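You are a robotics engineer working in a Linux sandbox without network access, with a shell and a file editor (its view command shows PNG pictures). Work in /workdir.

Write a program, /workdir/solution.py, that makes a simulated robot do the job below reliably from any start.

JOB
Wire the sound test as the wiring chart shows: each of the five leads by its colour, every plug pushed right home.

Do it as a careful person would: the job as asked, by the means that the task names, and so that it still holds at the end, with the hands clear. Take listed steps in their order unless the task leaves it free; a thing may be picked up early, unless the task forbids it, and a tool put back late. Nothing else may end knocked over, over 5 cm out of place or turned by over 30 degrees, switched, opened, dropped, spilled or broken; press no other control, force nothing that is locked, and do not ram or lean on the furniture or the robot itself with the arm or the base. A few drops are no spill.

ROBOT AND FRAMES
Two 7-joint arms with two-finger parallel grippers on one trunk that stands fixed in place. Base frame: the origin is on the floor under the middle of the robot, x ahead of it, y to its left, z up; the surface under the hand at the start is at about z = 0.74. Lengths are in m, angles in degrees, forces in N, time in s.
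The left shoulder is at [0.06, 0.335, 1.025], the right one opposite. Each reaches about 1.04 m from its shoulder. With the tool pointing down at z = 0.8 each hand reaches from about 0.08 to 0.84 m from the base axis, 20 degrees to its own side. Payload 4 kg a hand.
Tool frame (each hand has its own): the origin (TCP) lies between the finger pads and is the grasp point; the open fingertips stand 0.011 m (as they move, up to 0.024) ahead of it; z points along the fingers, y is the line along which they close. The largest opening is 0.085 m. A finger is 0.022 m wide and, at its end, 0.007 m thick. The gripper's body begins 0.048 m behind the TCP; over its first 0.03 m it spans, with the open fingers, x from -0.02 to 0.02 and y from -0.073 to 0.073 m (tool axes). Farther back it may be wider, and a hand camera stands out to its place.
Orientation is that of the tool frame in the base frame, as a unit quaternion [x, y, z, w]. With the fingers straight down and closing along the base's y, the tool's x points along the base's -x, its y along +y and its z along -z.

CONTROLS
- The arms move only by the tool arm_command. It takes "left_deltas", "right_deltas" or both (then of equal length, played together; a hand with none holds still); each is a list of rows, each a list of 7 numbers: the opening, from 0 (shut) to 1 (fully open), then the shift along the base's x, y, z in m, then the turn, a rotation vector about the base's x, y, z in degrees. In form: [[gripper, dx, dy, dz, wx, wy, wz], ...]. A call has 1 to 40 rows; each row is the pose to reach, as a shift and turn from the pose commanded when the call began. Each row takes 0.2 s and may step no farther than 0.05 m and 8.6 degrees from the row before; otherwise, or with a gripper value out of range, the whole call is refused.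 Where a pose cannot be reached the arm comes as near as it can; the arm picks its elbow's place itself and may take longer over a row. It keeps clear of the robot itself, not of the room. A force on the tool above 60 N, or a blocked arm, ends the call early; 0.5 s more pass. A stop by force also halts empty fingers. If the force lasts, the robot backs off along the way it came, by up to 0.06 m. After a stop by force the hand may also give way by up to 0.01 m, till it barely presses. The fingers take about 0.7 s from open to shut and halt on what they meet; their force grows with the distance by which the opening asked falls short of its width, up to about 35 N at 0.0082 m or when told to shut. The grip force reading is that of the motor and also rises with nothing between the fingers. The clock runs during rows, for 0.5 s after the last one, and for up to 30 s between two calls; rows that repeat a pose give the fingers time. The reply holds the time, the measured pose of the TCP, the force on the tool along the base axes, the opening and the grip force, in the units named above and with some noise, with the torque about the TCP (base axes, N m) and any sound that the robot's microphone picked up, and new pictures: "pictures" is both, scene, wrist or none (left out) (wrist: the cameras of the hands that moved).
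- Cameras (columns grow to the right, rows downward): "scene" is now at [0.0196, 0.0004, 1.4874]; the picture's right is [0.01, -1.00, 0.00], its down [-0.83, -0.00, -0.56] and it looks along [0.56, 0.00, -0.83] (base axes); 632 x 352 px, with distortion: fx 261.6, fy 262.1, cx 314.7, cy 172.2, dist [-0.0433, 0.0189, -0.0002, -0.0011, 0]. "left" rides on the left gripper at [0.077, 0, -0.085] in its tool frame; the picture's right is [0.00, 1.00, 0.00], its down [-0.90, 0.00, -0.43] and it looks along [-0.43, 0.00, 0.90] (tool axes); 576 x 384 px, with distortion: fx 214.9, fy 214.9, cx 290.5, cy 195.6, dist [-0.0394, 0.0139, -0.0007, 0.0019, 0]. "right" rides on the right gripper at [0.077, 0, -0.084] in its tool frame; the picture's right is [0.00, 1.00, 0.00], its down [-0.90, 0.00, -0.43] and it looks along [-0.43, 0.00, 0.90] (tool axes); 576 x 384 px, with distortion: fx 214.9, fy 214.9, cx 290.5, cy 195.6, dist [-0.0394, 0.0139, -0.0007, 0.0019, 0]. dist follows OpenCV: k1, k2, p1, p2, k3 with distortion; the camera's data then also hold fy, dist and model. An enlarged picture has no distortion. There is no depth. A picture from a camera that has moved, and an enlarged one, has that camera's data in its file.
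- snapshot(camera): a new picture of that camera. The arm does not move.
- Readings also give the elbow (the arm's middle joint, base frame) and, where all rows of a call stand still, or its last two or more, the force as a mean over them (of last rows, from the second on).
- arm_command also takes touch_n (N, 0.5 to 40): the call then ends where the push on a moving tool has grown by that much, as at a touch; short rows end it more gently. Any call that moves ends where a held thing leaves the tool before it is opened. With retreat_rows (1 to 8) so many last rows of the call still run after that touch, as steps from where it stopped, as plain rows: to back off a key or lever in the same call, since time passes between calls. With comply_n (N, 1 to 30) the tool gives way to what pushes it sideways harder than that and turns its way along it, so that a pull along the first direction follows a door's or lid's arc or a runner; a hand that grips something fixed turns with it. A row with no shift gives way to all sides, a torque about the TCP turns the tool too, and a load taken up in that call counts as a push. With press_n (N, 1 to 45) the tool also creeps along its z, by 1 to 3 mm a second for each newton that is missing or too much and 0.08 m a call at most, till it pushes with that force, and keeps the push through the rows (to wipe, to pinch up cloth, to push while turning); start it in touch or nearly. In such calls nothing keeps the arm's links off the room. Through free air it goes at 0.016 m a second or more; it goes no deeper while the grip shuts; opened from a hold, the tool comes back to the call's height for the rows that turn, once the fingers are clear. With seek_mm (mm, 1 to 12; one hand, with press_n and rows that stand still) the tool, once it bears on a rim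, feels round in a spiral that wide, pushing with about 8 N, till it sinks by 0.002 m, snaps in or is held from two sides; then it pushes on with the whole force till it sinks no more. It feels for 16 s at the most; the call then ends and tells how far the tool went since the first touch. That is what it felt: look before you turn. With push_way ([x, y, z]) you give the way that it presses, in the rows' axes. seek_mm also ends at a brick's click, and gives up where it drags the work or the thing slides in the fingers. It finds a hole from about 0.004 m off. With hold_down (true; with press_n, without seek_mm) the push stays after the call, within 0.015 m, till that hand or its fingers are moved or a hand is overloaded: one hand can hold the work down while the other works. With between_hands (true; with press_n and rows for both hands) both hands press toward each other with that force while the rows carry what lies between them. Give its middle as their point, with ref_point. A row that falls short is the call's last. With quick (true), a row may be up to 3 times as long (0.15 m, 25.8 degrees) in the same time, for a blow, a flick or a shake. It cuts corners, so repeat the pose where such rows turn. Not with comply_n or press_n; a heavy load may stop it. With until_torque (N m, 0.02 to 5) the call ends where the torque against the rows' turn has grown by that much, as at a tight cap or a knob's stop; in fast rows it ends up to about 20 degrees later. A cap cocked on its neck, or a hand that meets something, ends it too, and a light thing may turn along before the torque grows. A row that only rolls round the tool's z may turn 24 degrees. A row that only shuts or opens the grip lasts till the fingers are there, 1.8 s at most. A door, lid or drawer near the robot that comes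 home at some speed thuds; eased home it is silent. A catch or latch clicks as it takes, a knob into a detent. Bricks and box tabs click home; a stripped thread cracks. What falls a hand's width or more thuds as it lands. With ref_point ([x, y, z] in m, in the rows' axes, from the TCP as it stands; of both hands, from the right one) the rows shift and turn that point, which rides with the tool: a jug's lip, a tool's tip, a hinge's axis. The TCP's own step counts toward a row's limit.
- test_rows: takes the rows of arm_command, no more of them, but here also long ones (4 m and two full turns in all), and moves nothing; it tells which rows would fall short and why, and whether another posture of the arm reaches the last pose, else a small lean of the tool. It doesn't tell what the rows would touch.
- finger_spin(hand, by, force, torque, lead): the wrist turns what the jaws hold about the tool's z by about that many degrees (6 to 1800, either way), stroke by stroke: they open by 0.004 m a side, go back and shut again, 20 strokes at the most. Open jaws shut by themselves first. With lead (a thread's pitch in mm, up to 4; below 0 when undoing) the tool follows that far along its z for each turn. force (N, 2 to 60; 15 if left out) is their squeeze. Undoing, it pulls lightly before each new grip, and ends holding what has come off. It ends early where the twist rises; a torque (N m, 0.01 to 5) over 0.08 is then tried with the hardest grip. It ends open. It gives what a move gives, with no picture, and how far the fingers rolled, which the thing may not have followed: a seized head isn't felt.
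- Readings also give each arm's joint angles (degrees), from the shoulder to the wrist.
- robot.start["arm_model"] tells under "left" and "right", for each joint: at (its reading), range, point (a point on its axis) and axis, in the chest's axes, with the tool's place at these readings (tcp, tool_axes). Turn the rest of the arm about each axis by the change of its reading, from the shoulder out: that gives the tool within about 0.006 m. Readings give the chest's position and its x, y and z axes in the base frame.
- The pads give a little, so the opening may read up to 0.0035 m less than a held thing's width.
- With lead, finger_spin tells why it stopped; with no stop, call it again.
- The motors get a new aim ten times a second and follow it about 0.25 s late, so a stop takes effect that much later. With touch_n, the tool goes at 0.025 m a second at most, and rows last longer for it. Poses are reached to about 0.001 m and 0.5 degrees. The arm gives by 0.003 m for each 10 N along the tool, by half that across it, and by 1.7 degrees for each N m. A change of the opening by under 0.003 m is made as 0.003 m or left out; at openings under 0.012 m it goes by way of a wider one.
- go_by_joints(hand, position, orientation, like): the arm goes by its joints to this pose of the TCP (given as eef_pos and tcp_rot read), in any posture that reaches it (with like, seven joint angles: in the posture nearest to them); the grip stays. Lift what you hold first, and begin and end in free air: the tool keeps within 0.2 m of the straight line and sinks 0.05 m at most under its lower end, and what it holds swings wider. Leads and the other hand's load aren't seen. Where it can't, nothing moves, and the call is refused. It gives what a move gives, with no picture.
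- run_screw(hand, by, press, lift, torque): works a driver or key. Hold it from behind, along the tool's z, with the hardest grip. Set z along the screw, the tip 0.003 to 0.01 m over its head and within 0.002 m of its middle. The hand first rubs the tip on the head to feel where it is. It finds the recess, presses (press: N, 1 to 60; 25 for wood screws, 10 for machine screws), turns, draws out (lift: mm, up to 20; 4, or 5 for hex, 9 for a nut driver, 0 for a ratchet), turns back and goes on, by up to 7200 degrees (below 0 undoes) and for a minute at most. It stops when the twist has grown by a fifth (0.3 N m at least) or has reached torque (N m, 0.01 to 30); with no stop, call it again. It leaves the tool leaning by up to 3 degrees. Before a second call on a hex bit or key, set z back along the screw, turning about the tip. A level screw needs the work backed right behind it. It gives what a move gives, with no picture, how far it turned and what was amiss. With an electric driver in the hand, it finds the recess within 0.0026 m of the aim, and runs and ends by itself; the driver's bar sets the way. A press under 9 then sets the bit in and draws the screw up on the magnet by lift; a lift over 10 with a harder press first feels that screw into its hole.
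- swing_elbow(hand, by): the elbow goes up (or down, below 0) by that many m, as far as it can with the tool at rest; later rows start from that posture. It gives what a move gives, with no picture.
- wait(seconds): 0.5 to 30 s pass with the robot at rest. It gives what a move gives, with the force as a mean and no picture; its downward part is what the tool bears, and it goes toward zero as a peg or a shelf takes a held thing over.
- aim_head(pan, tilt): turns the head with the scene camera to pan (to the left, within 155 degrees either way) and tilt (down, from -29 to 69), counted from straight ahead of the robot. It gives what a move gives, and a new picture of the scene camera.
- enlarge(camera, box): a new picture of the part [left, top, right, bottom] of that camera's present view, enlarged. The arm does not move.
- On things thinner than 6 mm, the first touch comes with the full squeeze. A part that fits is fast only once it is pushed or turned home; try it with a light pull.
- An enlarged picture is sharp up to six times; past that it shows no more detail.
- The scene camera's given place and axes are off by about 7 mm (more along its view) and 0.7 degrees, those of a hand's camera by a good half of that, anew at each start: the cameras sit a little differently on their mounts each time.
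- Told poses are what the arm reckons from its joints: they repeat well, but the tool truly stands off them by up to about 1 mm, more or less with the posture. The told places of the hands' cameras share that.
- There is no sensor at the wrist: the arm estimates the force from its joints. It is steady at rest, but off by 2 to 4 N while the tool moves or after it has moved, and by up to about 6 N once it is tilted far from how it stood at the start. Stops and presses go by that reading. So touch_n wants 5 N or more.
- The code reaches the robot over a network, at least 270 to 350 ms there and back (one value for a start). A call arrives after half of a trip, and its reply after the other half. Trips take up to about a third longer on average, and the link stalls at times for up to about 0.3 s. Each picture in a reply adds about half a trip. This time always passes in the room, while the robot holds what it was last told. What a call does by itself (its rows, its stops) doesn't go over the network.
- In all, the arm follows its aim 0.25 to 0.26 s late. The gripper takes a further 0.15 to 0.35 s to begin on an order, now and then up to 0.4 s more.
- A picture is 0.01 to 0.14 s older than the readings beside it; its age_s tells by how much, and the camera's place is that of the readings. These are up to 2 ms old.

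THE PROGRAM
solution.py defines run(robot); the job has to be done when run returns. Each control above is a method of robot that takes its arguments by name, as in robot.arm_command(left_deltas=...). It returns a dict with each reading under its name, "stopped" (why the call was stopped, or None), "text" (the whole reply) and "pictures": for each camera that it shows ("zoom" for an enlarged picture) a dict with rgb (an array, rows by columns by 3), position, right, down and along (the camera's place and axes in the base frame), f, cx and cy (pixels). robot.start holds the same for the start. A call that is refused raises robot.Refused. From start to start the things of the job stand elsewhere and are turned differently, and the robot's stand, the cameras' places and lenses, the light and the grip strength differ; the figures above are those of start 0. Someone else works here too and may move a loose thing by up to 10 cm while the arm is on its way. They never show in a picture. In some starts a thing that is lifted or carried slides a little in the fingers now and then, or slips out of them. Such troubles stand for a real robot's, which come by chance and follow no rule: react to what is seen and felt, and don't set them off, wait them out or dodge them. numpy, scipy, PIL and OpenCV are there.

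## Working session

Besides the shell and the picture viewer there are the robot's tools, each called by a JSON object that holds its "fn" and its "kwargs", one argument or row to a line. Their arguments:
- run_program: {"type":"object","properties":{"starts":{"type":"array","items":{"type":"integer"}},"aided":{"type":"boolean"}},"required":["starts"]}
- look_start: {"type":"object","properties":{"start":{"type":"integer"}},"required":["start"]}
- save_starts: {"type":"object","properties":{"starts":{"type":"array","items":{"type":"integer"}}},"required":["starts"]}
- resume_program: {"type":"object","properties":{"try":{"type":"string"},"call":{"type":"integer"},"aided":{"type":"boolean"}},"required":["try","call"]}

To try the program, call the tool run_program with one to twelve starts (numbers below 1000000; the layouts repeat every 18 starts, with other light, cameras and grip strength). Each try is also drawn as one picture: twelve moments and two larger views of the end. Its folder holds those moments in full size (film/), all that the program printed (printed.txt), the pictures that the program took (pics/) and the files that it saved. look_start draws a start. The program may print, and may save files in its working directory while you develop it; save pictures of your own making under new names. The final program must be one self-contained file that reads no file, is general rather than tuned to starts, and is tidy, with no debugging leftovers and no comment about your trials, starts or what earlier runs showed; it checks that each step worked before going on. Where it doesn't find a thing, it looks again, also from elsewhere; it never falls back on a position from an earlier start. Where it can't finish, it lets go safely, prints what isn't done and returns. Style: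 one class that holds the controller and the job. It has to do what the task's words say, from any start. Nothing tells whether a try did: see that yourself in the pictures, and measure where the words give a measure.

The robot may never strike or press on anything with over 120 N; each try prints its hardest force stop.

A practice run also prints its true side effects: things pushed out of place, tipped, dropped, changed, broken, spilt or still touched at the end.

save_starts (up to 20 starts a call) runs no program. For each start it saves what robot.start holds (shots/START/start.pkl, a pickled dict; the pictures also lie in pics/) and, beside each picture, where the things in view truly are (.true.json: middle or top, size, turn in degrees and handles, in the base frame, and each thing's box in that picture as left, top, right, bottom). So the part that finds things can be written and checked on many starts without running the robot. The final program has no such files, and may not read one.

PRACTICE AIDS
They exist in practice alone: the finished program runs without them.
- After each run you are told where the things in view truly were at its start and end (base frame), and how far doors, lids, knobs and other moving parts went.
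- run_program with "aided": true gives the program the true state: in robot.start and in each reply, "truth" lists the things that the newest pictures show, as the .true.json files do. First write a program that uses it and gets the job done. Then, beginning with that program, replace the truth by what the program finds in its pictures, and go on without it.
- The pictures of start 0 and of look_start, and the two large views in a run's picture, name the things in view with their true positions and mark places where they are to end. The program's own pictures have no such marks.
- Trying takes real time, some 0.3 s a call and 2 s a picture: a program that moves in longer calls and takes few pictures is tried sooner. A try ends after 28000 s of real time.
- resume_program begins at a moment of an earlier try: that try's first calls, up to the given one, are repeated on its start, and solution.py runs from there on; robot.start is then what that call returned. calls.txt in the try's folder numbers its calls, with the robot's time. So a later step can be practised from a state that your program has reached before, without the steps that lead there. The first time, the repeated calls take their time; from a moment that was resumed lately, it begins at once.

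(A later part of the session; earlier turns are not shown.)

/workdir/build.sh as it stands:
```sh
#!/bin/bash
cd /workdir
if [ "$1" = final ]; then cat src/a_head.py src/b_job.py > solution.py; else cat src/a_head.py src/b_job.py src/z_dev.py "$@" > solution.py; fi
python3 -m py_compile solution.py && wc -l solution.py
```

```bash
cd /workdir && ./build.sh final && wc -l solution.py && python -c "import ast;ast.parse(open('solution.py').read())" && cat solution.py | head -700
```

```text
1284 solution.py
1284 solution.py
"""Wire the sound test: read the chart, then seat each plug in its socket."""
import contextlib
import itertools
from types import SimpleNamespace

import cv2
import numpy as np
from scipy.ndimage import find_objects, gaussian_filter1d, label, map_coordinates
from scipy.optimize import least_squares, minimize
from scipy.spatial import cKDTree
from scipy.spatial.transform import Rotation

UP = np.array([0.0, 0.0, 1.0])
HANDS = ("left", "right")
SIDE = {"left": 1, "right": -1}

# The bench and the instruments (m).
BENCH = 0.74
SOCKET_HEIGHT = 0.04
SOCKET_RADIUS = 0.009
PANEL_HEIGHT = 0.065
SOCKET_ROW = 0.2422 - np.cumsum([0, 0.05, 0.075, 0.05, 0.05, 0.05, 0.072, 0.05, 0.05, 0.083])

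# A plug: half its body's length and width, its boot and its pin (m).
HALF_LENGTH = 0.015
HALF_WIDTH = 0.0065
CORNER = 0.0025
BOOT_LENGTH = 0.010
BOOT_RADII = (0.0045, 0.0031)
CORD_RADIUS = 0.002
TRACE_STEP = 0.004
PIN = {"red": 0.016, "black": 0.016, "yellow": 0.014, "blue": 0.014, "green": 0.014}

# A plug from above, as (places along it, places across it, weight): what it fills counts for it, the rest against.
PLUG_PATTERN = (((-0.012, -0.006, 0, 0.006, 0.012), (-0.0048, 0.0048), 0.6),
                ((-0.012, -0.006, 0, 0.006, 0.013), (0,), 0.15),
                ((-0.018, -0.022, -0.026, -0.031, -0.036), (0,), 0.25),
                ((-0.012, -0.004, 0.004, 0.012), (-0.01, 0.01), -0.25),
                ((0.0195,), (-0.005, 0.005), -0.1),
                ((0.021, 0.026, 0.031), (-0.002, 0.002), -0.3),
                ((-0.021, -0.027), (-0.0075, 0.0075), -0.15))

# The leads' colours as (log red/green, log blue/green) against a grey ground.
CHROMA = {"red": (1.15, -0.1), "yellow": (0.24, -1.35), "green": (-0.85, -0.6), "blue": (-0.42, 0.5)}
COLOURS = tuple(PIN)

# The gripper: how far its shut fingertips reach past the TCP, half a finger's width and its thickness (m).
FINGERTIP = 0.024
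FINGER_HALF = 0.011
FINGER_THICK = 0.0073
FULL_OPENING = 0.085

# A finger is thicker farther up: heights over its tip, and how far it stands out from its pad there (m).
FINGER_BACK = ((0.007, 0.012, 0.038, 0.042, 0.070, 0.072), (FINGER_THICK, 0.013, 0.017, 0.032, 0.032, 0.064))

GRASP_PITCH = 10.0
GRASP_GAP = 0.026
HOLDING_PITCH = (2.0, 25.0)

# A push tips the plug's nose down, so it is held a little nose up; if it wedges, it is rocked by these steps.
NOSE_UP = 2.0
ROCKS = (0.0, 3.0, 3.0, -8.0, -3.0)

# Places along a plug to take it by: for seating it, and for only drawing it into the open (m).
SEATING_GRIPS = (-0.002, -0.006, 0.002)
DRAWING_GRIPS = (-0.012, 0.010, -0.020, 0.019, -0.028, 0.028)

# Heights for the empty hand's TCP and for a carried plug, and how far beside a cord's way a plug is still free (m).
TRAVEL_HEIGHT = 0.88
CARRY_HEIGHT = BENCH + SOCKET_HEIGHT + 0.028
LANE_MARGIN = 0.022

# An arm's joint angles with its elbow out to the side, from where the hand reaches along the whole row.
POSTURE = (-69, 48, -89, 105, 18, 65, 158)

# Lifting a plug hoists a cord that crosses its own this near to it, and may stir one that crosses this far (m).
NEAR_CROSSING, FAR_CROSSING = 0.07, 0.13

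# How often one plug may be laid aside to free a lane.
MAX_MOVES = 2

# Where a hand looks at the sockets from: yaw, pitch, distance, height, and the aim's offset to the hand's own side.
LOOKS_AT_SOCKETS = ((0, 15, 0.10, 0.12, 0.17), (0, 15, 0.06, 0.075, 0.17), (35, 20, 0.11, 0.09, 0.13),
                    (-35, 5, 0.11, 0.09, 0.05), (0, 25, 0.08, 0.09, 0.0))

# Looks over the bench: the hands' shift from their parking places, and how far out, right and left is searched (m).
OVERLOOKS = (((0, 0, 0), 0.27, -0.42, 0.32), ((-0.08, -0.1, 0), 0.34, -0.55, 0.32), ((0.02, 0.08, 0.04), 0.34, -0.55, 0.4))


# ---------------------------------------------------------------- geometry

def turn(axes, *degrees):
    return Rotation.from_euler(axes, degrees if len(degrees) > 1 else degrees[0], degrees=True).as_matrix()


def heading(yaw):
    return np.array([np.cos(np.radians(yaw)), np.sin(np.radians(yaw)), 0.0])


def yaw_of(vector):
    return float(np.degrees(np.arctan2(vector[1], vector[0])))


def wrap(degrees):
    return (degrees + 180) % 360 - 180


def unit(vectors):
    return vectors / np.linalg.norm(vectors, axis=-1, keepdims=True)


def tool_axes(yaw, pitch):
    """The tool pointing down and leaning by pitch toward the heading yaw, its camera behind it."""
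    return turn("ZY", yaw, -pitch) @ np.diag([-1.0, 1.0, -1.0])


# ---------------------------------------------------------------- cameras

def make_view(picture):
    u, _, vt = np.linalg.svd(np.array([picture["right"], picture["down"], picture["along"]], float))
    return SimpleNamespace(
        rgb=np.asarray(picture["rgb"]), origin=np.array(picture["position"], float), axes=u @ vt,
        focal=np.array([picture["f"], picture.get("fy", picture["f"])], float),
        centre=np.array([picture["cx"], picture["cy"]], float),
        dist=np.array(picture.get("dist", np.zeros(5)), float))


def remounted(view, mount):
    """The view with its camera shifted by mount[:3] and turned by mount[3:], both in its own axes."""
    return SimpleNamespace(**{**vars(view), "origin": view.origin + view.axes.T @ mount[:3],
                              "axes": Rotation.from_rotvec(mount[3:]).as_matrix() @ view.axes})


def project(view, points):
    q = (np.asarray(points, float) - view.origin) @ view.axes.T
    depth = np.maximum(q[..., 2], 1e-3)
    x, y = np.clip(q[..., 0] / depth, -2.5, 2.5), np.clip(q[..., 1] / depth, -2.5, 2.5)
    k1, k2, p1, p2, k3 = view.dist
    r2 = x * x + y * y
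    k = 1 + r2 * (k1 + r2 * (k2 + r2 * k3))
    u = x * k + 2 * p1 * x * y + p2 * (r2 + 2 * x * x)
    v = y * k + p1 * (r2 + 2 * y * y) + 2 * p2 * x * y
    return np.stack([u, v], -1) * view.focal + view.centre


def in_picture(view, points):
    uv = project(view, points)
    return ((uv >= 0) & (uv <= np.array(view.rgb.shape[1::-1]) - 1)).all(-1)


def sample(view, image, points, outside=0.0):
    """The values of a one-channel image of this view where the points appear."""
    uv = project(view, points)
    return map_coordinates(image, [uv[..., 1], uv[..., 0]], order=1, cval=outside, output=np.float32)


def grid(origin, first, second, first_steps, second_steps):
    return origin + np.multiply.outer(first_steps, first)[:, None] + np.multiply.outer(second_steps, second)[None]


# ---------------------------------------------------------------- colours

def add_colour_maps(view, ground):
    """Give the view a map from 0 to 1 for each colour, judged against the grey at the points ground."""
    logs = np.log(cv2.GaussianBlur(view.rgb.astype(np.float32), (0, 0), 0.7) + 6)
    ground = ground.reshape(-1, 3)
    size = int(0.03 * view.focal[0] / ((ground - view.origin) @ view.axes[2]).min()) | 1
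    ground = ground[in_picture(view, ground)]
    greys = np.stack([sample(view, logs[..., k], ground) for k in range(3)], -1) if len(ground) else logs.reshape(-1, 3)
    brightness = greys.mean(1)
    logs -= np.median(greys[brightness >= np.percentile(brightness, 35)], 0)
    a, b = logs[..., 0] - logs[..., 1], logs[..., 2] - logs[..., 1]
    view.maps = {}
    for colour, (ca, cb) in CHROMA.items():
        along, across = (a * ca + b * cb) / (ca * ca + cb * cb), np.abs(a * cb - b * ca) / (ca * ca + cb * cb)
        view.maps[colour] = np.clip((along - np.clip(2 * across - 0.6 * along, 0, None) - 0.15) / 0.6, 0, 1)
    light = logs.max(2)
    ground_light = cv2.morphologyEx(np.minimum(light, 0.1), cv2.MORPH_CLOSE, np.ones((size, size), np.uint8))
    dark = np.clip((ground_light - light - 0.3) / 0.4, 0, 1)
    view.maps["black"] = dark * np.clip((0.45 - np.hypot(a, b)) / 0.2, 0, 1)
    view.light = light
    # Where two leads overlap their colours may blend to grey, so narrow gaps between them are closed.
    view.leads = cv2.morphologyEx(np.max(list(view.maps.values()), 0), cv2.MORPH_CLOSE, np.ones((9, 9), np.uint8))
    return view


def filled(views, points, colour, witnesses=None):
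    """From 0 to 1, how surely most witnesses show the colour at the points; in other views, a lead may hide it."""
    shown = np.median([sample(view, view.maps[colour], points, 1.0) for view in witnesses or views], 0)
    possible = np.min([sample(view, view.leads, points, 1.0) for view in views], 0)
    return np.minimum(shown, possible) * (sum(in_picture(view, points) for view in views) > 1)


def align(view, reference, bench):
    """The small turn of a view's camera that lays the cords on the bench over those that the reference view shows."""
    pairs = []
    for colour in COLOURS:
        shown = np.uint8(sample(reference, reference.maps[colour], bench) > 0.6)
        bodies = cv2.dilate(cv2.erode(shown, np.ones((9, 9), np.uint8)), np.ones((21, 21), np.uint8))
        pairs.append((cv2.GaussianBlur(view.maps[colour], (0, 0), 2), bench[shown > bodies]))

    def cost(degrees):
        turned = remounted(view, np.r_[0, 0, 0, np.radians(degrees)])
        return 0.02 * degrees @ degrees - np.concatenate([sample(turned, *pair) for pair in pairs] + [[0]]).mean()

    fit = minimize(cost, np.zeros(3), method="Nelder-Mead", options={"initial_simplex": 0.2 * np.eye(4, 3), "xatol": 0.01})
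    return np.r_[0, 0, 0, np.radians(fit.x)]


def carve(views, layers):
    """The points of the layers that leads fill, and the index of the colour of each."""
    anything = [np.max(list(view.maps.values()), 0) for view in views]
    kept = []
    for points in layers:
        points = points.reshape(-1, 3)
        for view, image in zip(views, anything):
            points = points[sample(view, image, points, 1.0) > 0.4]
        kept.append(points)
    points = np.vstack(kept)
    # Shadows are black too, so black counts only where every view shows it.
    shares = np.array([np.min([filled(views, points, colour, [view]) for view in views], 0) if colour == "black"
                       else filled(views, points, colour) for colour in COLOURS])
    sure = shares.max(0) > 0.4
    points, colours = points[sure], shares.argmax(0)[sure]
    # Lines of sight to different cords also cross in thin air: a raised point counts only if a view needs it.
    needed = points[:, 2] < BENCH + 0.02
    for view in views:
        inside = in_picture(view, points)
        u, v = project(view, points[inside]).round().astype(int).T
        lowest = np.full(view.rgb.shape[:2], np.inf, np.float32)
        np.minimum.at(lowest, (v, u), points[inside, 2])
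        needed[inside] |= cv2.erode(lowest, np.ones((5, 5), np.uint8))[v, u] > points[inside, 2] - 0.016
    return points[needed], colours[needed]


def in_long_pieces(points):
    """Which points hang together in pieces long enough to be cord."""
    if not len(points):
        return np.zeros(0, bool)
    cells = tuple(((points - points.min(0)) / 0.004).astype(int).T)
    space = np.zeros(np.max(cells, 1) + 1, bool)
    space[cells] = True
    pieces = label(space, np.ones((3, 3, 3)))[0]
    long = np.array([max(side.stop - side.start for side in box) > 10 for box in find_objects(pieces)])
    return long[pieces[cells] - 1]


def trace_cord(points, start, direction):
    """Follow a cord through its points from start on, across short gaps; gives places along it, TRACE_STEP apart."""
    places = [start]
    while len(places) * TRACE_STEP < 0.16:
        distances = np.linalg.norm(points - places[-1], axis=1)
        in_line = (points - places[-1]) @ direction / (distances + 1e-9)
        for steps in range(2, 13):
            ahead = (np.abs(distances - steps * TRACE_STEP) < 0.003) & (in_line > 0.65)
            if ahead.sum() > 3:
                break
        else:
            break
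        way = unit(np.average(points[ahead], 0, np.exp(in_line[ahead] * 4)) - places[-1])
        places += [places[-1] + way * TRACE_STEP * k for k in range(1, steps + 1)]
        direction = unit(direction + 1.5 * way)
    return np.array(places)


def lies_under(plug, other, reach):
    """Whether the other plug's cord crosses over this one's within reach of it, so that lifting it may hoist the other."""
    mine, theirs = plug.tail[:int(reach / TRACE_STEP)], other.tail
    apart = np.linalg.norm(mine[:, None, :2] - theirs[:, :2], axis=2).min(1)
    if plug.colour == other.colour or apart.min() > 0.004:
        return False
    first = np.argmax(apart <= 0.004)
    crossing = mine[first + apart[first:first + 5].argmin(), :2]
    weights = [(p.lead[np.linalg.norm(p.lead[:, :2] - crossing, axis=1) < 0.004, 2] - BENCH).sum() for p in (plug, other)]
    return weights[1] > weights[0]


# ---------------------------------------------------------------- sockets and chart

def row_points(x, y, yaw):
    return np.array([x, y, BENCH + SOCKET_HEIGHT]) + np.outer(SOCKET_ROW, heading(yaw + 90))


def disc_contrast(view, points):
    """How much darker than their surroundings upright discs at the points are; 0 outside the picture."""
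    green = cv2.GaussianBlur(np.log(view.rgb[..., 1].astype(np.float32) + 8), (0, 0), 0.6)
    inner = np.mean([sample(view, green, points + [0, 0.005 * np.cos(a), 0.005 * np.sin(a)], 9.0)
                     for a in np.arange(6) * np.pi / 3], 0)
    outer = np.min([sample(view, green, points + [0, 0.015 * np.cos(a), -0.017 * np.sin(a)])
                    for a in np.arange(5) * np.pi / 4], 0)
    return np.clip(outer - inner, -0.2, 0.7) * in_picture(view, points)


def find_socket_row(views, slack, least):
    """Search for the ten dark discs in the views of a camera whose height may be off by up to slack.

    Gives the (x, y, yaw) of their row and how much too high it appears; both None if its contrast is under least.
    """
    step = 0.002
    xs, ys = np.arange(0.38, 0.9, step), np.arange(-0.64, 0.64, step)
    best, found = least, (None, None)
    for rise in sorted(np.linspace(-slack, slack, 5), key=abs):
        points = grid(UP * (BENCH + SOCKET_HEIGHT + rise), heading(0), heading(90), xs, ys)
        contrast = np.mean([disc_contrast(view, points) for view in views], 0)
        for yaw in np.arange(-25, 25.1, 0.5):
            shifts = np.outer(SOCKET_ROW, heading(yaw + 90)) / step
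            score = np.mean([cv2.warpAffine(contrast, np.float32([[1, 0, -dy], [0, 1, -dx]]), contrast.shape[::-1])
                             for dx, dy, _ in shifts], 0)
            i, j = np.unravel_index(score.argmax(), score.shape)
            if score[i, j] > best:
                best, found = score[i, j], ((xs[i], ys[j], yaw), rise)
    return found


def find_disc(view, guess, left, search):
    """The middle of the socket disc near guess, as a point in the upright plane through guess, or None."""
    if not in_picture(view, grid(guess, left, UP, [-0.012, 0.012], [-0.012, 0.012])).all():
        return None
    step = 0.0004
    half, reach = int((search + 0.015) / step), int(0.0125 / step)
    steps = np.arange(-half, half + 1) * step
    patch = sample(view, view.rgb[..., 1], grid(guess, UP, left, steps, steps))
< truncated lines 326-429 >
...ng for y in across]
    marks = np.array(marks)
    yaws = np.arange(-180, 180, 4)
    offsets = np.array([np.c_[marks[:, :2], np.zeros(len(marks))] @ turn("z", yaw).T @ to_index for yaw in yaws])
    thick = cv2.blur(image, (9, 9))
    found = []
    for _ in range(count + 4):
        cell = peak = np.unravel_index(thick.argmax(), thick.shape)
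        if thick[peak] < 0.45:
            break
        for shifts in (np.mgrid[-16:17:2, -16:17:2], np.mgrid[-2:3, -2:3]):
            cells = np.clip(cell + shifts.reshape(2, -1).T, 0, np.array(image.shape) - 1)
            at = cells[:, None, None] + offsets
            likeness = map_coordinates(image, [at[..., 0], at[..., 1]], order=1) @ marks[:, 2]
            best, yaw = np.unravel_index(likeness.argmax(), likeness.shape)
            cell = cells[best]
        found.append((float(likeness.max()), points[tuple(cell)], float(yaws[yaw])))
        local = (points - found[-1][1]) @ turn("z", yaws[yaw])
        thick[(np.abs(local[..., 0] + 0.003) < 0.024) & (np.abs(local[..., 1]) < 0.009)] = 0
        thick[np.linalg.norm(points - points[peak], axis=2) < 0.005] = 0
    return best_plugs(found, count)


def best_plugs(found, count):
    """The likeliest count of the plugs found, without those that are part of a likelier one."""
    kept = []
    for plug in sorted(found, key=lambda p: -p[0]):
        apart = [(plug[1] - middle) @ turn("z", yaw) for _, middle, yaw in kept]
        if plug[0] > 0.5 and not any(abs(x + 0.008) < 0.03 and abs(y) < 0.01 for x, y, _ in apart):
            kept.append(plug)
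    return kept[:count]


def find_lump(points):
    """Where a lead's points lie as thick as a plug, however it is tilted, and its direction from the cord; or None."""
    counts = cKDTree(points).query_ball_point(points, 0.007, return_length=True)
    if counts.max(initial=0) < 110:
        return None
    middle = points[np.linalg.norm(points - points[counts.argmax()], axis=1) < 0.016].mean(0)
    ring = points[np.abs(np.linalg.norm(points - middle, axis=1) - 0.029) < 0.004]
    return (middle, unit(middle - np.median(ring, 0))) if len(ring) else None


def plug_edges(colour, middle, yaw, behind=0.045):
    """Points along both upper edges of a level plug, from its pin's tip to this far behind its middle."""
    along = np.arange(HALF_LENGTH + PIN[colour], -behind, -0.001)
    half = np.interp(along, [-HALF_LENGTH - BOOT_LENGTH, -HALF_LENGTH], [CORD_RADIUS, BOOT_RADII[0]])
    half = np.where(np.abs(along) <= HALF_LENGTH, HALF_WIDTH, np.where(along > 0, CORD_RADIUS, half))
    return middle + np.vstack([np.c_[along, half, half], np.c_[along, -half, half]]) @ turn("z", yaw).T


def plug_outline(eye):
    """Points on a plug's outline seen from eye and their outward normals, in the plug's own axes."""
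    look = unit(-eye)
    first = unit(np.cross(look, [1.0, 0.01, 0.0]))
    angles = np.linspace(0, 2 * np.pi, 144, endpoint=False)
    rays = np.outer(np.cos(angles), first) + np.outer(np.sin(angles), np.cross(look, first))
    core = np.array([HALF_LENGTH, HALF_WIDTH, HALF_WIDTH]) - CORNER
    corners = np.array(list(itertools.product((-1, 1), repeat=3))) * core
    balls = (corners[:, None] + CORNER * rays).reshape(-1, 3)
    plane = np.array([first, np.cross(look, first)])

    def flat(points):
        return (points - eye) @ plane.T / ((points - eye) @ look)[:, None]

    hull = balls[cv2.convexHull(np.float32(flat(balls) * 1000), returnPoints=False)[:, 0]]
    hull = np.vstack([hull, hull[:1]])
    run = np.r_[0, np.cumsum(np.linalg.norm(np.diff(hull, axis=0), axis=1))]
    at = np.linspace(0, run[-1], 60, endpoint=False)
    body, ahead, behind = (np.stack([np.interp((at + d) % run[-1], run, hull[:, k]) for k in range(3)], 1)
                           for d in (0, 0.0004, -0.0004))
    normals = unit(np.cross(ahead - behind, body - eye))
    normals *= np.sign((normals * body).sum(1, keepdims=True))
    back = np.linspace(0.001, BOOT_LENGTH + 0.005, 11)
    radii = np.where(back < BOOT_LENGTH, np.interp(back, [0, BOOT_LENGTH], BOOT_RADII), CORD_RADIUS)
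    spine = np.outer(-HALF_LENGTH - back, [1, 0, 0])
    tail = np.vstack([spine + np.outer(radii, first), spine - np.outer(radii, first)])
    beside_body = np.array([cv2.pointPolygonTest(np.float32(flat(hull) * 1000), tuple(map(float, p)), False) < 0
                            for p in flat(tail) * 1000])
    beside_boot = (body[:, 0] > -HALF_LENGTH + CORNER + 1e-4) | (np.abs(body @ first) > BOOT_RADII[0] + 0.0006)
    keep = np.r_[beside_boot, beside_body]
    return np.vstack([body, tail])[keep], np.vstack([normals, np.repeat([first, -first], len(back), 0)])[keep]


def fit_plug(views, colour, middle, axes, spread, reaches=(0.005, 0.003, 0.002, 0.0012, 0.0012)):
    """Fit a plug's outline to the views. spread is how far it may shift along and turn about its axes (m, degrees).

    Gives its middle, its axes and the share of the outline that matches.
    """
    spread = np.array(spread, float)
    scaled = np.zeros(6)

    def pose(values):
        change = values * spread
        return middle + axes @ change[:3], axes @ Rotation.from_rotvec(change[3:], degrees=True).as_matrix()

    for reach in reaches:
        now, frame = pose(scaled)
        edges = []
        for view in views:
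            rim, normals = plug_outline(frame.T @ (view.origin - now))
            points, outward = now + rim @ frame.T, normals @ frame.T
            offsets = np.arange(-reach - 0.0008, reach + 0.00081, 0.0001)
            across = points[:, None] + offsets[:, None] * outward[:, None]
            profile = sample(view, view.maps[colour], across)
            if colour == "black":
                profile = np.clip(profile.max(1, keepdims=True) * 1.5, 0, 1) * -np.exp(sample(view, view.light, across)) * 1.5
            drop = -gaussian_filter1d(profile, 3, axis=1, order=1, mode="nearest")[:, 8:-8]
            offsets = offsets[8:-8]
            top = (drop * np.exp(-0.5 * (offsets / reach) ** 2)).argmax(1)
            strength = drop[np.arange(len(top)), top]
            peak = np.clip(drop - 0.5 * strength[:, None], 0, None) * (np.abs(offsets - offsets[top, None]) < 0.0008)
            offset = (peak * offsets).sum(1) / (peak.sum(1) + 1e-9)
            edges.append((rim, points + offset[:, None] * outward, outward, np.clip(strength / 0.025, 0, 1)))
        rim, targets, outward, weight = (np.concatenate(column) for column in zip(*edges))

        def misses(values):
            at, frame = pose(values)
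            return ((at + rim @ frame.T - targets) * outward).sum(1)

        def costs(values):
            miss = misses(values) / (reach / 5)
            return np.r_[weight * np.sign(miss) * np.sqrt(np.log1p(miss ** 2)), values]

        scaled = least_squares(costs, scaled, max_nfev=30).x
    return (*pose(scaled), float(((np.abs(misses(scaled)) < 0.0006) * weight).mean()))


def fit_held_plug(view, colour, middle, axes):
    """Fit a plug between the fingers, where it may have slid and turned in their plane."""
    image = -view.light / 0.3 if colour == "black" else view.maps[colour] / 0.7
    slides = np.mgrid[-0.009:0.0091:0.0005, -0.003:0.0031:0.0005, -0.008:0.0081:0.001].reshape(3, -1).T
    unlikely = 15 * np.linalg.norm(slides * [1, 0.3, 1], axis=1)
    places = middle + slides @ axes.T
    guesses = []
    for tilt in np.arange(-18, 19, 2):
        frame = axes @ turn("y", tilt)
        rim, normals = plug_outline(frame.T @ (view.origin - middle))
        points, outward = places[:, None] + rim @ frame.T, 0.0005 * normals @ frame.T
        contrast = np.clip(sample(view, image, points - outward) - sample(view, image, points + outward), -0.5, 1)
        weights = np.where(np.abs(rim[:, 0]) < HALF_LENGTH - CORNER, 0.6, 1)
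        score = contrast @ weights / weights.sum() - unlikely - 0.005 * abs(tilt)
        guesses.append((score.max(), places[score.argmax()], frame))
    _, middle, axes = max(guesses, key=lambda guess: guess[0])
    return fit_plug([view], colour, middle, axes, (0.001, 0.0006, 0.001, 0.5, 2, 1.0), (0.0012, 0.0012))


# ---------------------------------------------------------------- planning

def lane_gap(start, bend, places):
    """How far places lie beside the way of a cord that leaves a plug at start and curves toward its lead's bend.

    All are given as (out from the panel, to the left).
    """
    run = places[..., 0] - start[..., 0]
    drift = np.clip((run - 0.04) / 0.18, 0, 1) * (bend[1] - start[..., 1])
    beside = np.abs(places[..., 1] - start[..., 1] - drift / 2) - np.abs(drift) / 2
    return np.maximum(beside, -run - 0.04)


def count_in_turn(covers):
    """How many plugs can be seated one after another, if seating plug i covers plug j where covers[i, j]."""
    waiting = np.ones(len(covers), bool)
    while True:
        ready = waiting & ~covers[:, waiting].any(1)
        if not ready.any():
            return int((~waiting).sum())
        waiting &= ~ready


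def choose_step(plugs, cords, reach=FAR_CROSSING):
    """The plug to take next, and the place to lay it aside at, or None if it is to be seated.

    A seated plug's cord stands out over the bench, so a plug is seated once no other lies in that lane. A plug
    whose cord lies under another's waits for that one; if this leaves no way on, only near crossings are minded.
    """

    def gap(plug, places):
        return min(lane_gap(start, bend, places).min() for start, bend in plug.lanes)

    under = np.array([[lies_under(plug, other, reach) for other in plugs] for plug in plugs])
    gaps = np.array([[1.0 if other is plug else gap(plug, other.places) for other in plugs] for plug in plugs]) - under
    failures = np.array([plug.failures for plug in plugs])
    hopeful = failures < failures.min() + 3
    hemmed = np.array([not plug.grasp.seats for plug in plugs])
    merit = np.minimum(gaps.min(1), 0.04) - 0.005 * failures - 3.0 * ~hopeful
    ready = hopeful & ~hemmed & (gaps.min(1) > LANE_MARGIN)
    if ready.any():
        return plugs[np.argmax(np.where(ready, merit, -np.inf))], None
    if (hopeful & hemmed).any():
        return max(itertools.compress(plugs, hopeful & hemmed), key=lambda p: p.grasp.merit - 0.002 * p.failures), None
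    best, step = 0.0, (plugs[merit.argmax()], None)
    for i, plug in enumerate(plugs):
        if not hopeful[i] or under[i].any() or plug.moves >= MAX_MOVES:
            continue
        for spot, room in free_spots(plug, plugs, cords):
            places = spot + np.array([[-0.02, 0], [0, 0], [0.02, 0]])
            after = gaps.copy()
            after[:, i] = [1.0 if other is plug else gap(other, places) for other in plugs] - under[:, i] * 1.0
            seated = count_in_turn(after <= LANE_MARGIN + 0.003)
            if seated:
                sure = count_in_turn(after <= LANE_MARGIN + 0.01)
                way = spot - plug.places[1]
                score = 3 + seated + 0.3 * sure + 20 * room - 8 * np.linalg.norm(way) - 15 * max(way[0], 0)
                if score > best:
                    best, step = score, (plug, spot)
    return step if best or reach == NEAR_CROSSING else choose_step(plugs, cords, NEAR_CROSSING)


def free_spots(plug, plugs, cords):
    """The places where the plug could be laid down clear of the others, each with its room to the sides."""
    spots = np.array(list(itertools.product(np.arange(0.065, 0.14, 0.015), np.arange(-0.35, 0.285, 0.005))))
    spots = spots[np.linalg.norm(spots - plug.places[1], axis=1) < 0.15]
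    room = np.full(len(spots), 0.04)
    for other in plugs:
        if other is not plug:
            room = np.minimum(room, lane_gap(spots[:, None], plug.bend, other.places).min(1) - 0.005)
    if plug.grasp.entry is None:
        cords = cords[lane_gap(plug.places[1], plug.bend, cords) > 0.012]
    for k, spot in enumerate(spots):
        near = np.abs(cords[:, 0] - spot[0] + 0.003) < 0.03
        room[k] = np.abs(cords[near, 1] - spot[1]).min(initial=room[k])
    return [(spot, space) for spot, space in zip(spots, room) if space > LANE_MARGIN]


def choose_hand(plug, home):
    """The hand on the side of the plug and its home.

    Where both hands reach, the other one is used if only its wrist turns far enough, and they take turns on failures.
    """
    hands = HANDS if plug.middle[1] + home[1] > 0 else HANDS[::-1]
    if abs(plug.middle[1]) > 0.16 or abs(home[1]) > 0.135:
        return hands[0]
    awkward = abs(reachable_yaw(hands[0], plug.yaw) - plug.yaw) > 12
    return hands[(awkward + plug.failures // 3) % 2]


def plan_grasp(plug):
    """How to take a plug.

    Where it is tilted, solid things leave no room at its middle, or grasps there keep failing, it is only to be
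    drawn into the open, by its pin, its boot or its cord, and by a place not yet tried if there is one.
    """
    yaw, edges = reachable_yaw(plug.hand, plug.yaw), plug_edges(plug.colour, plug.middle, plug.yaw)
    grasps = [grasp_at(plug, plug.middle + shift * plug.ahead, yaw, edges, shift in SEATING_GRIPS)
              for shift in (SEATING_GRIPS + DRAWING_GRIPS if plug.level else ())]
    seating = [grasp for grasp in grasps if grasp.seats and grasp.spare > -0.001 and abs(grasp.entry or 0) < 0.026]
    if seating and plug.failures % 3 != 2:
        return max(seating, key=lambda grasp: min(grasp.spare, 0.004) + min(grasp.room, 0.007))
    grasps = [grasp for grasp in grasps if not grasp.seats]
    # Past a crossing with the lead's other half, the traced cord may be that half.
    crossed = np.cumsum(cKDTree(plug.other_half).query(plug.tail)[0] < 0.008) > 0
    for k in range(4, len(plug.tail) - 3, 3):
        away = unit((plug.tail[k + 3] - plug.tail[k - 3]) * [1, 1, 0] + 1e-9)
        yaw = reachable_yaw(plug.hand, SIDE[plug.hand] * ((SIDE[plug.hand] * yaw_of(away) + 58) % 180 - 58))
        edges = np.vstack([plug.tail[k - 3:k + 4] + side * 0.0035 * np.cross(UP, away) for side in (1, -1)])
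        grasp = grasp_at(plug, plug.tail[k], yaw, edges, False)
        grasp.tow = 0.05 * away
        grasp.merit = min(grasp.spare, 0.003) + 0.4 * min(grasp.room - 0.003, 0) - 0.00005 * k - 0.02 * crossed[k + 3]
        grasps.append(grasp)
    return max(grasps, key=lambda grasp: grasp.merit - 0.003 * sum(np.linalg.norm(grasp.place - place) < 0.012
                                                                  for place in plug.tried))


def grasp_at(plug, place, yaw, edges, seats):
    """The grasp round a plug's edges at place. spare is the room left to solid things, room that to cords."""

    def in_way(points):
        along, across, up = ((points - place) @ turn("z", yaw)).T
        chosen = np.abs(along + up * np.tan(np.radians(GRASP_PITCH))) < np.where(up < 0.036, FINGER_HALF, 0.02) + 0.001
        return across[chosen], up[chosen]

    def nearest(across, thickness, skip=0):
        return np.array([np.r_[np.sort((side * across - thickness)[side * across >= 0]), [0.05] * 3][skip] for side in (1, -1)])
```

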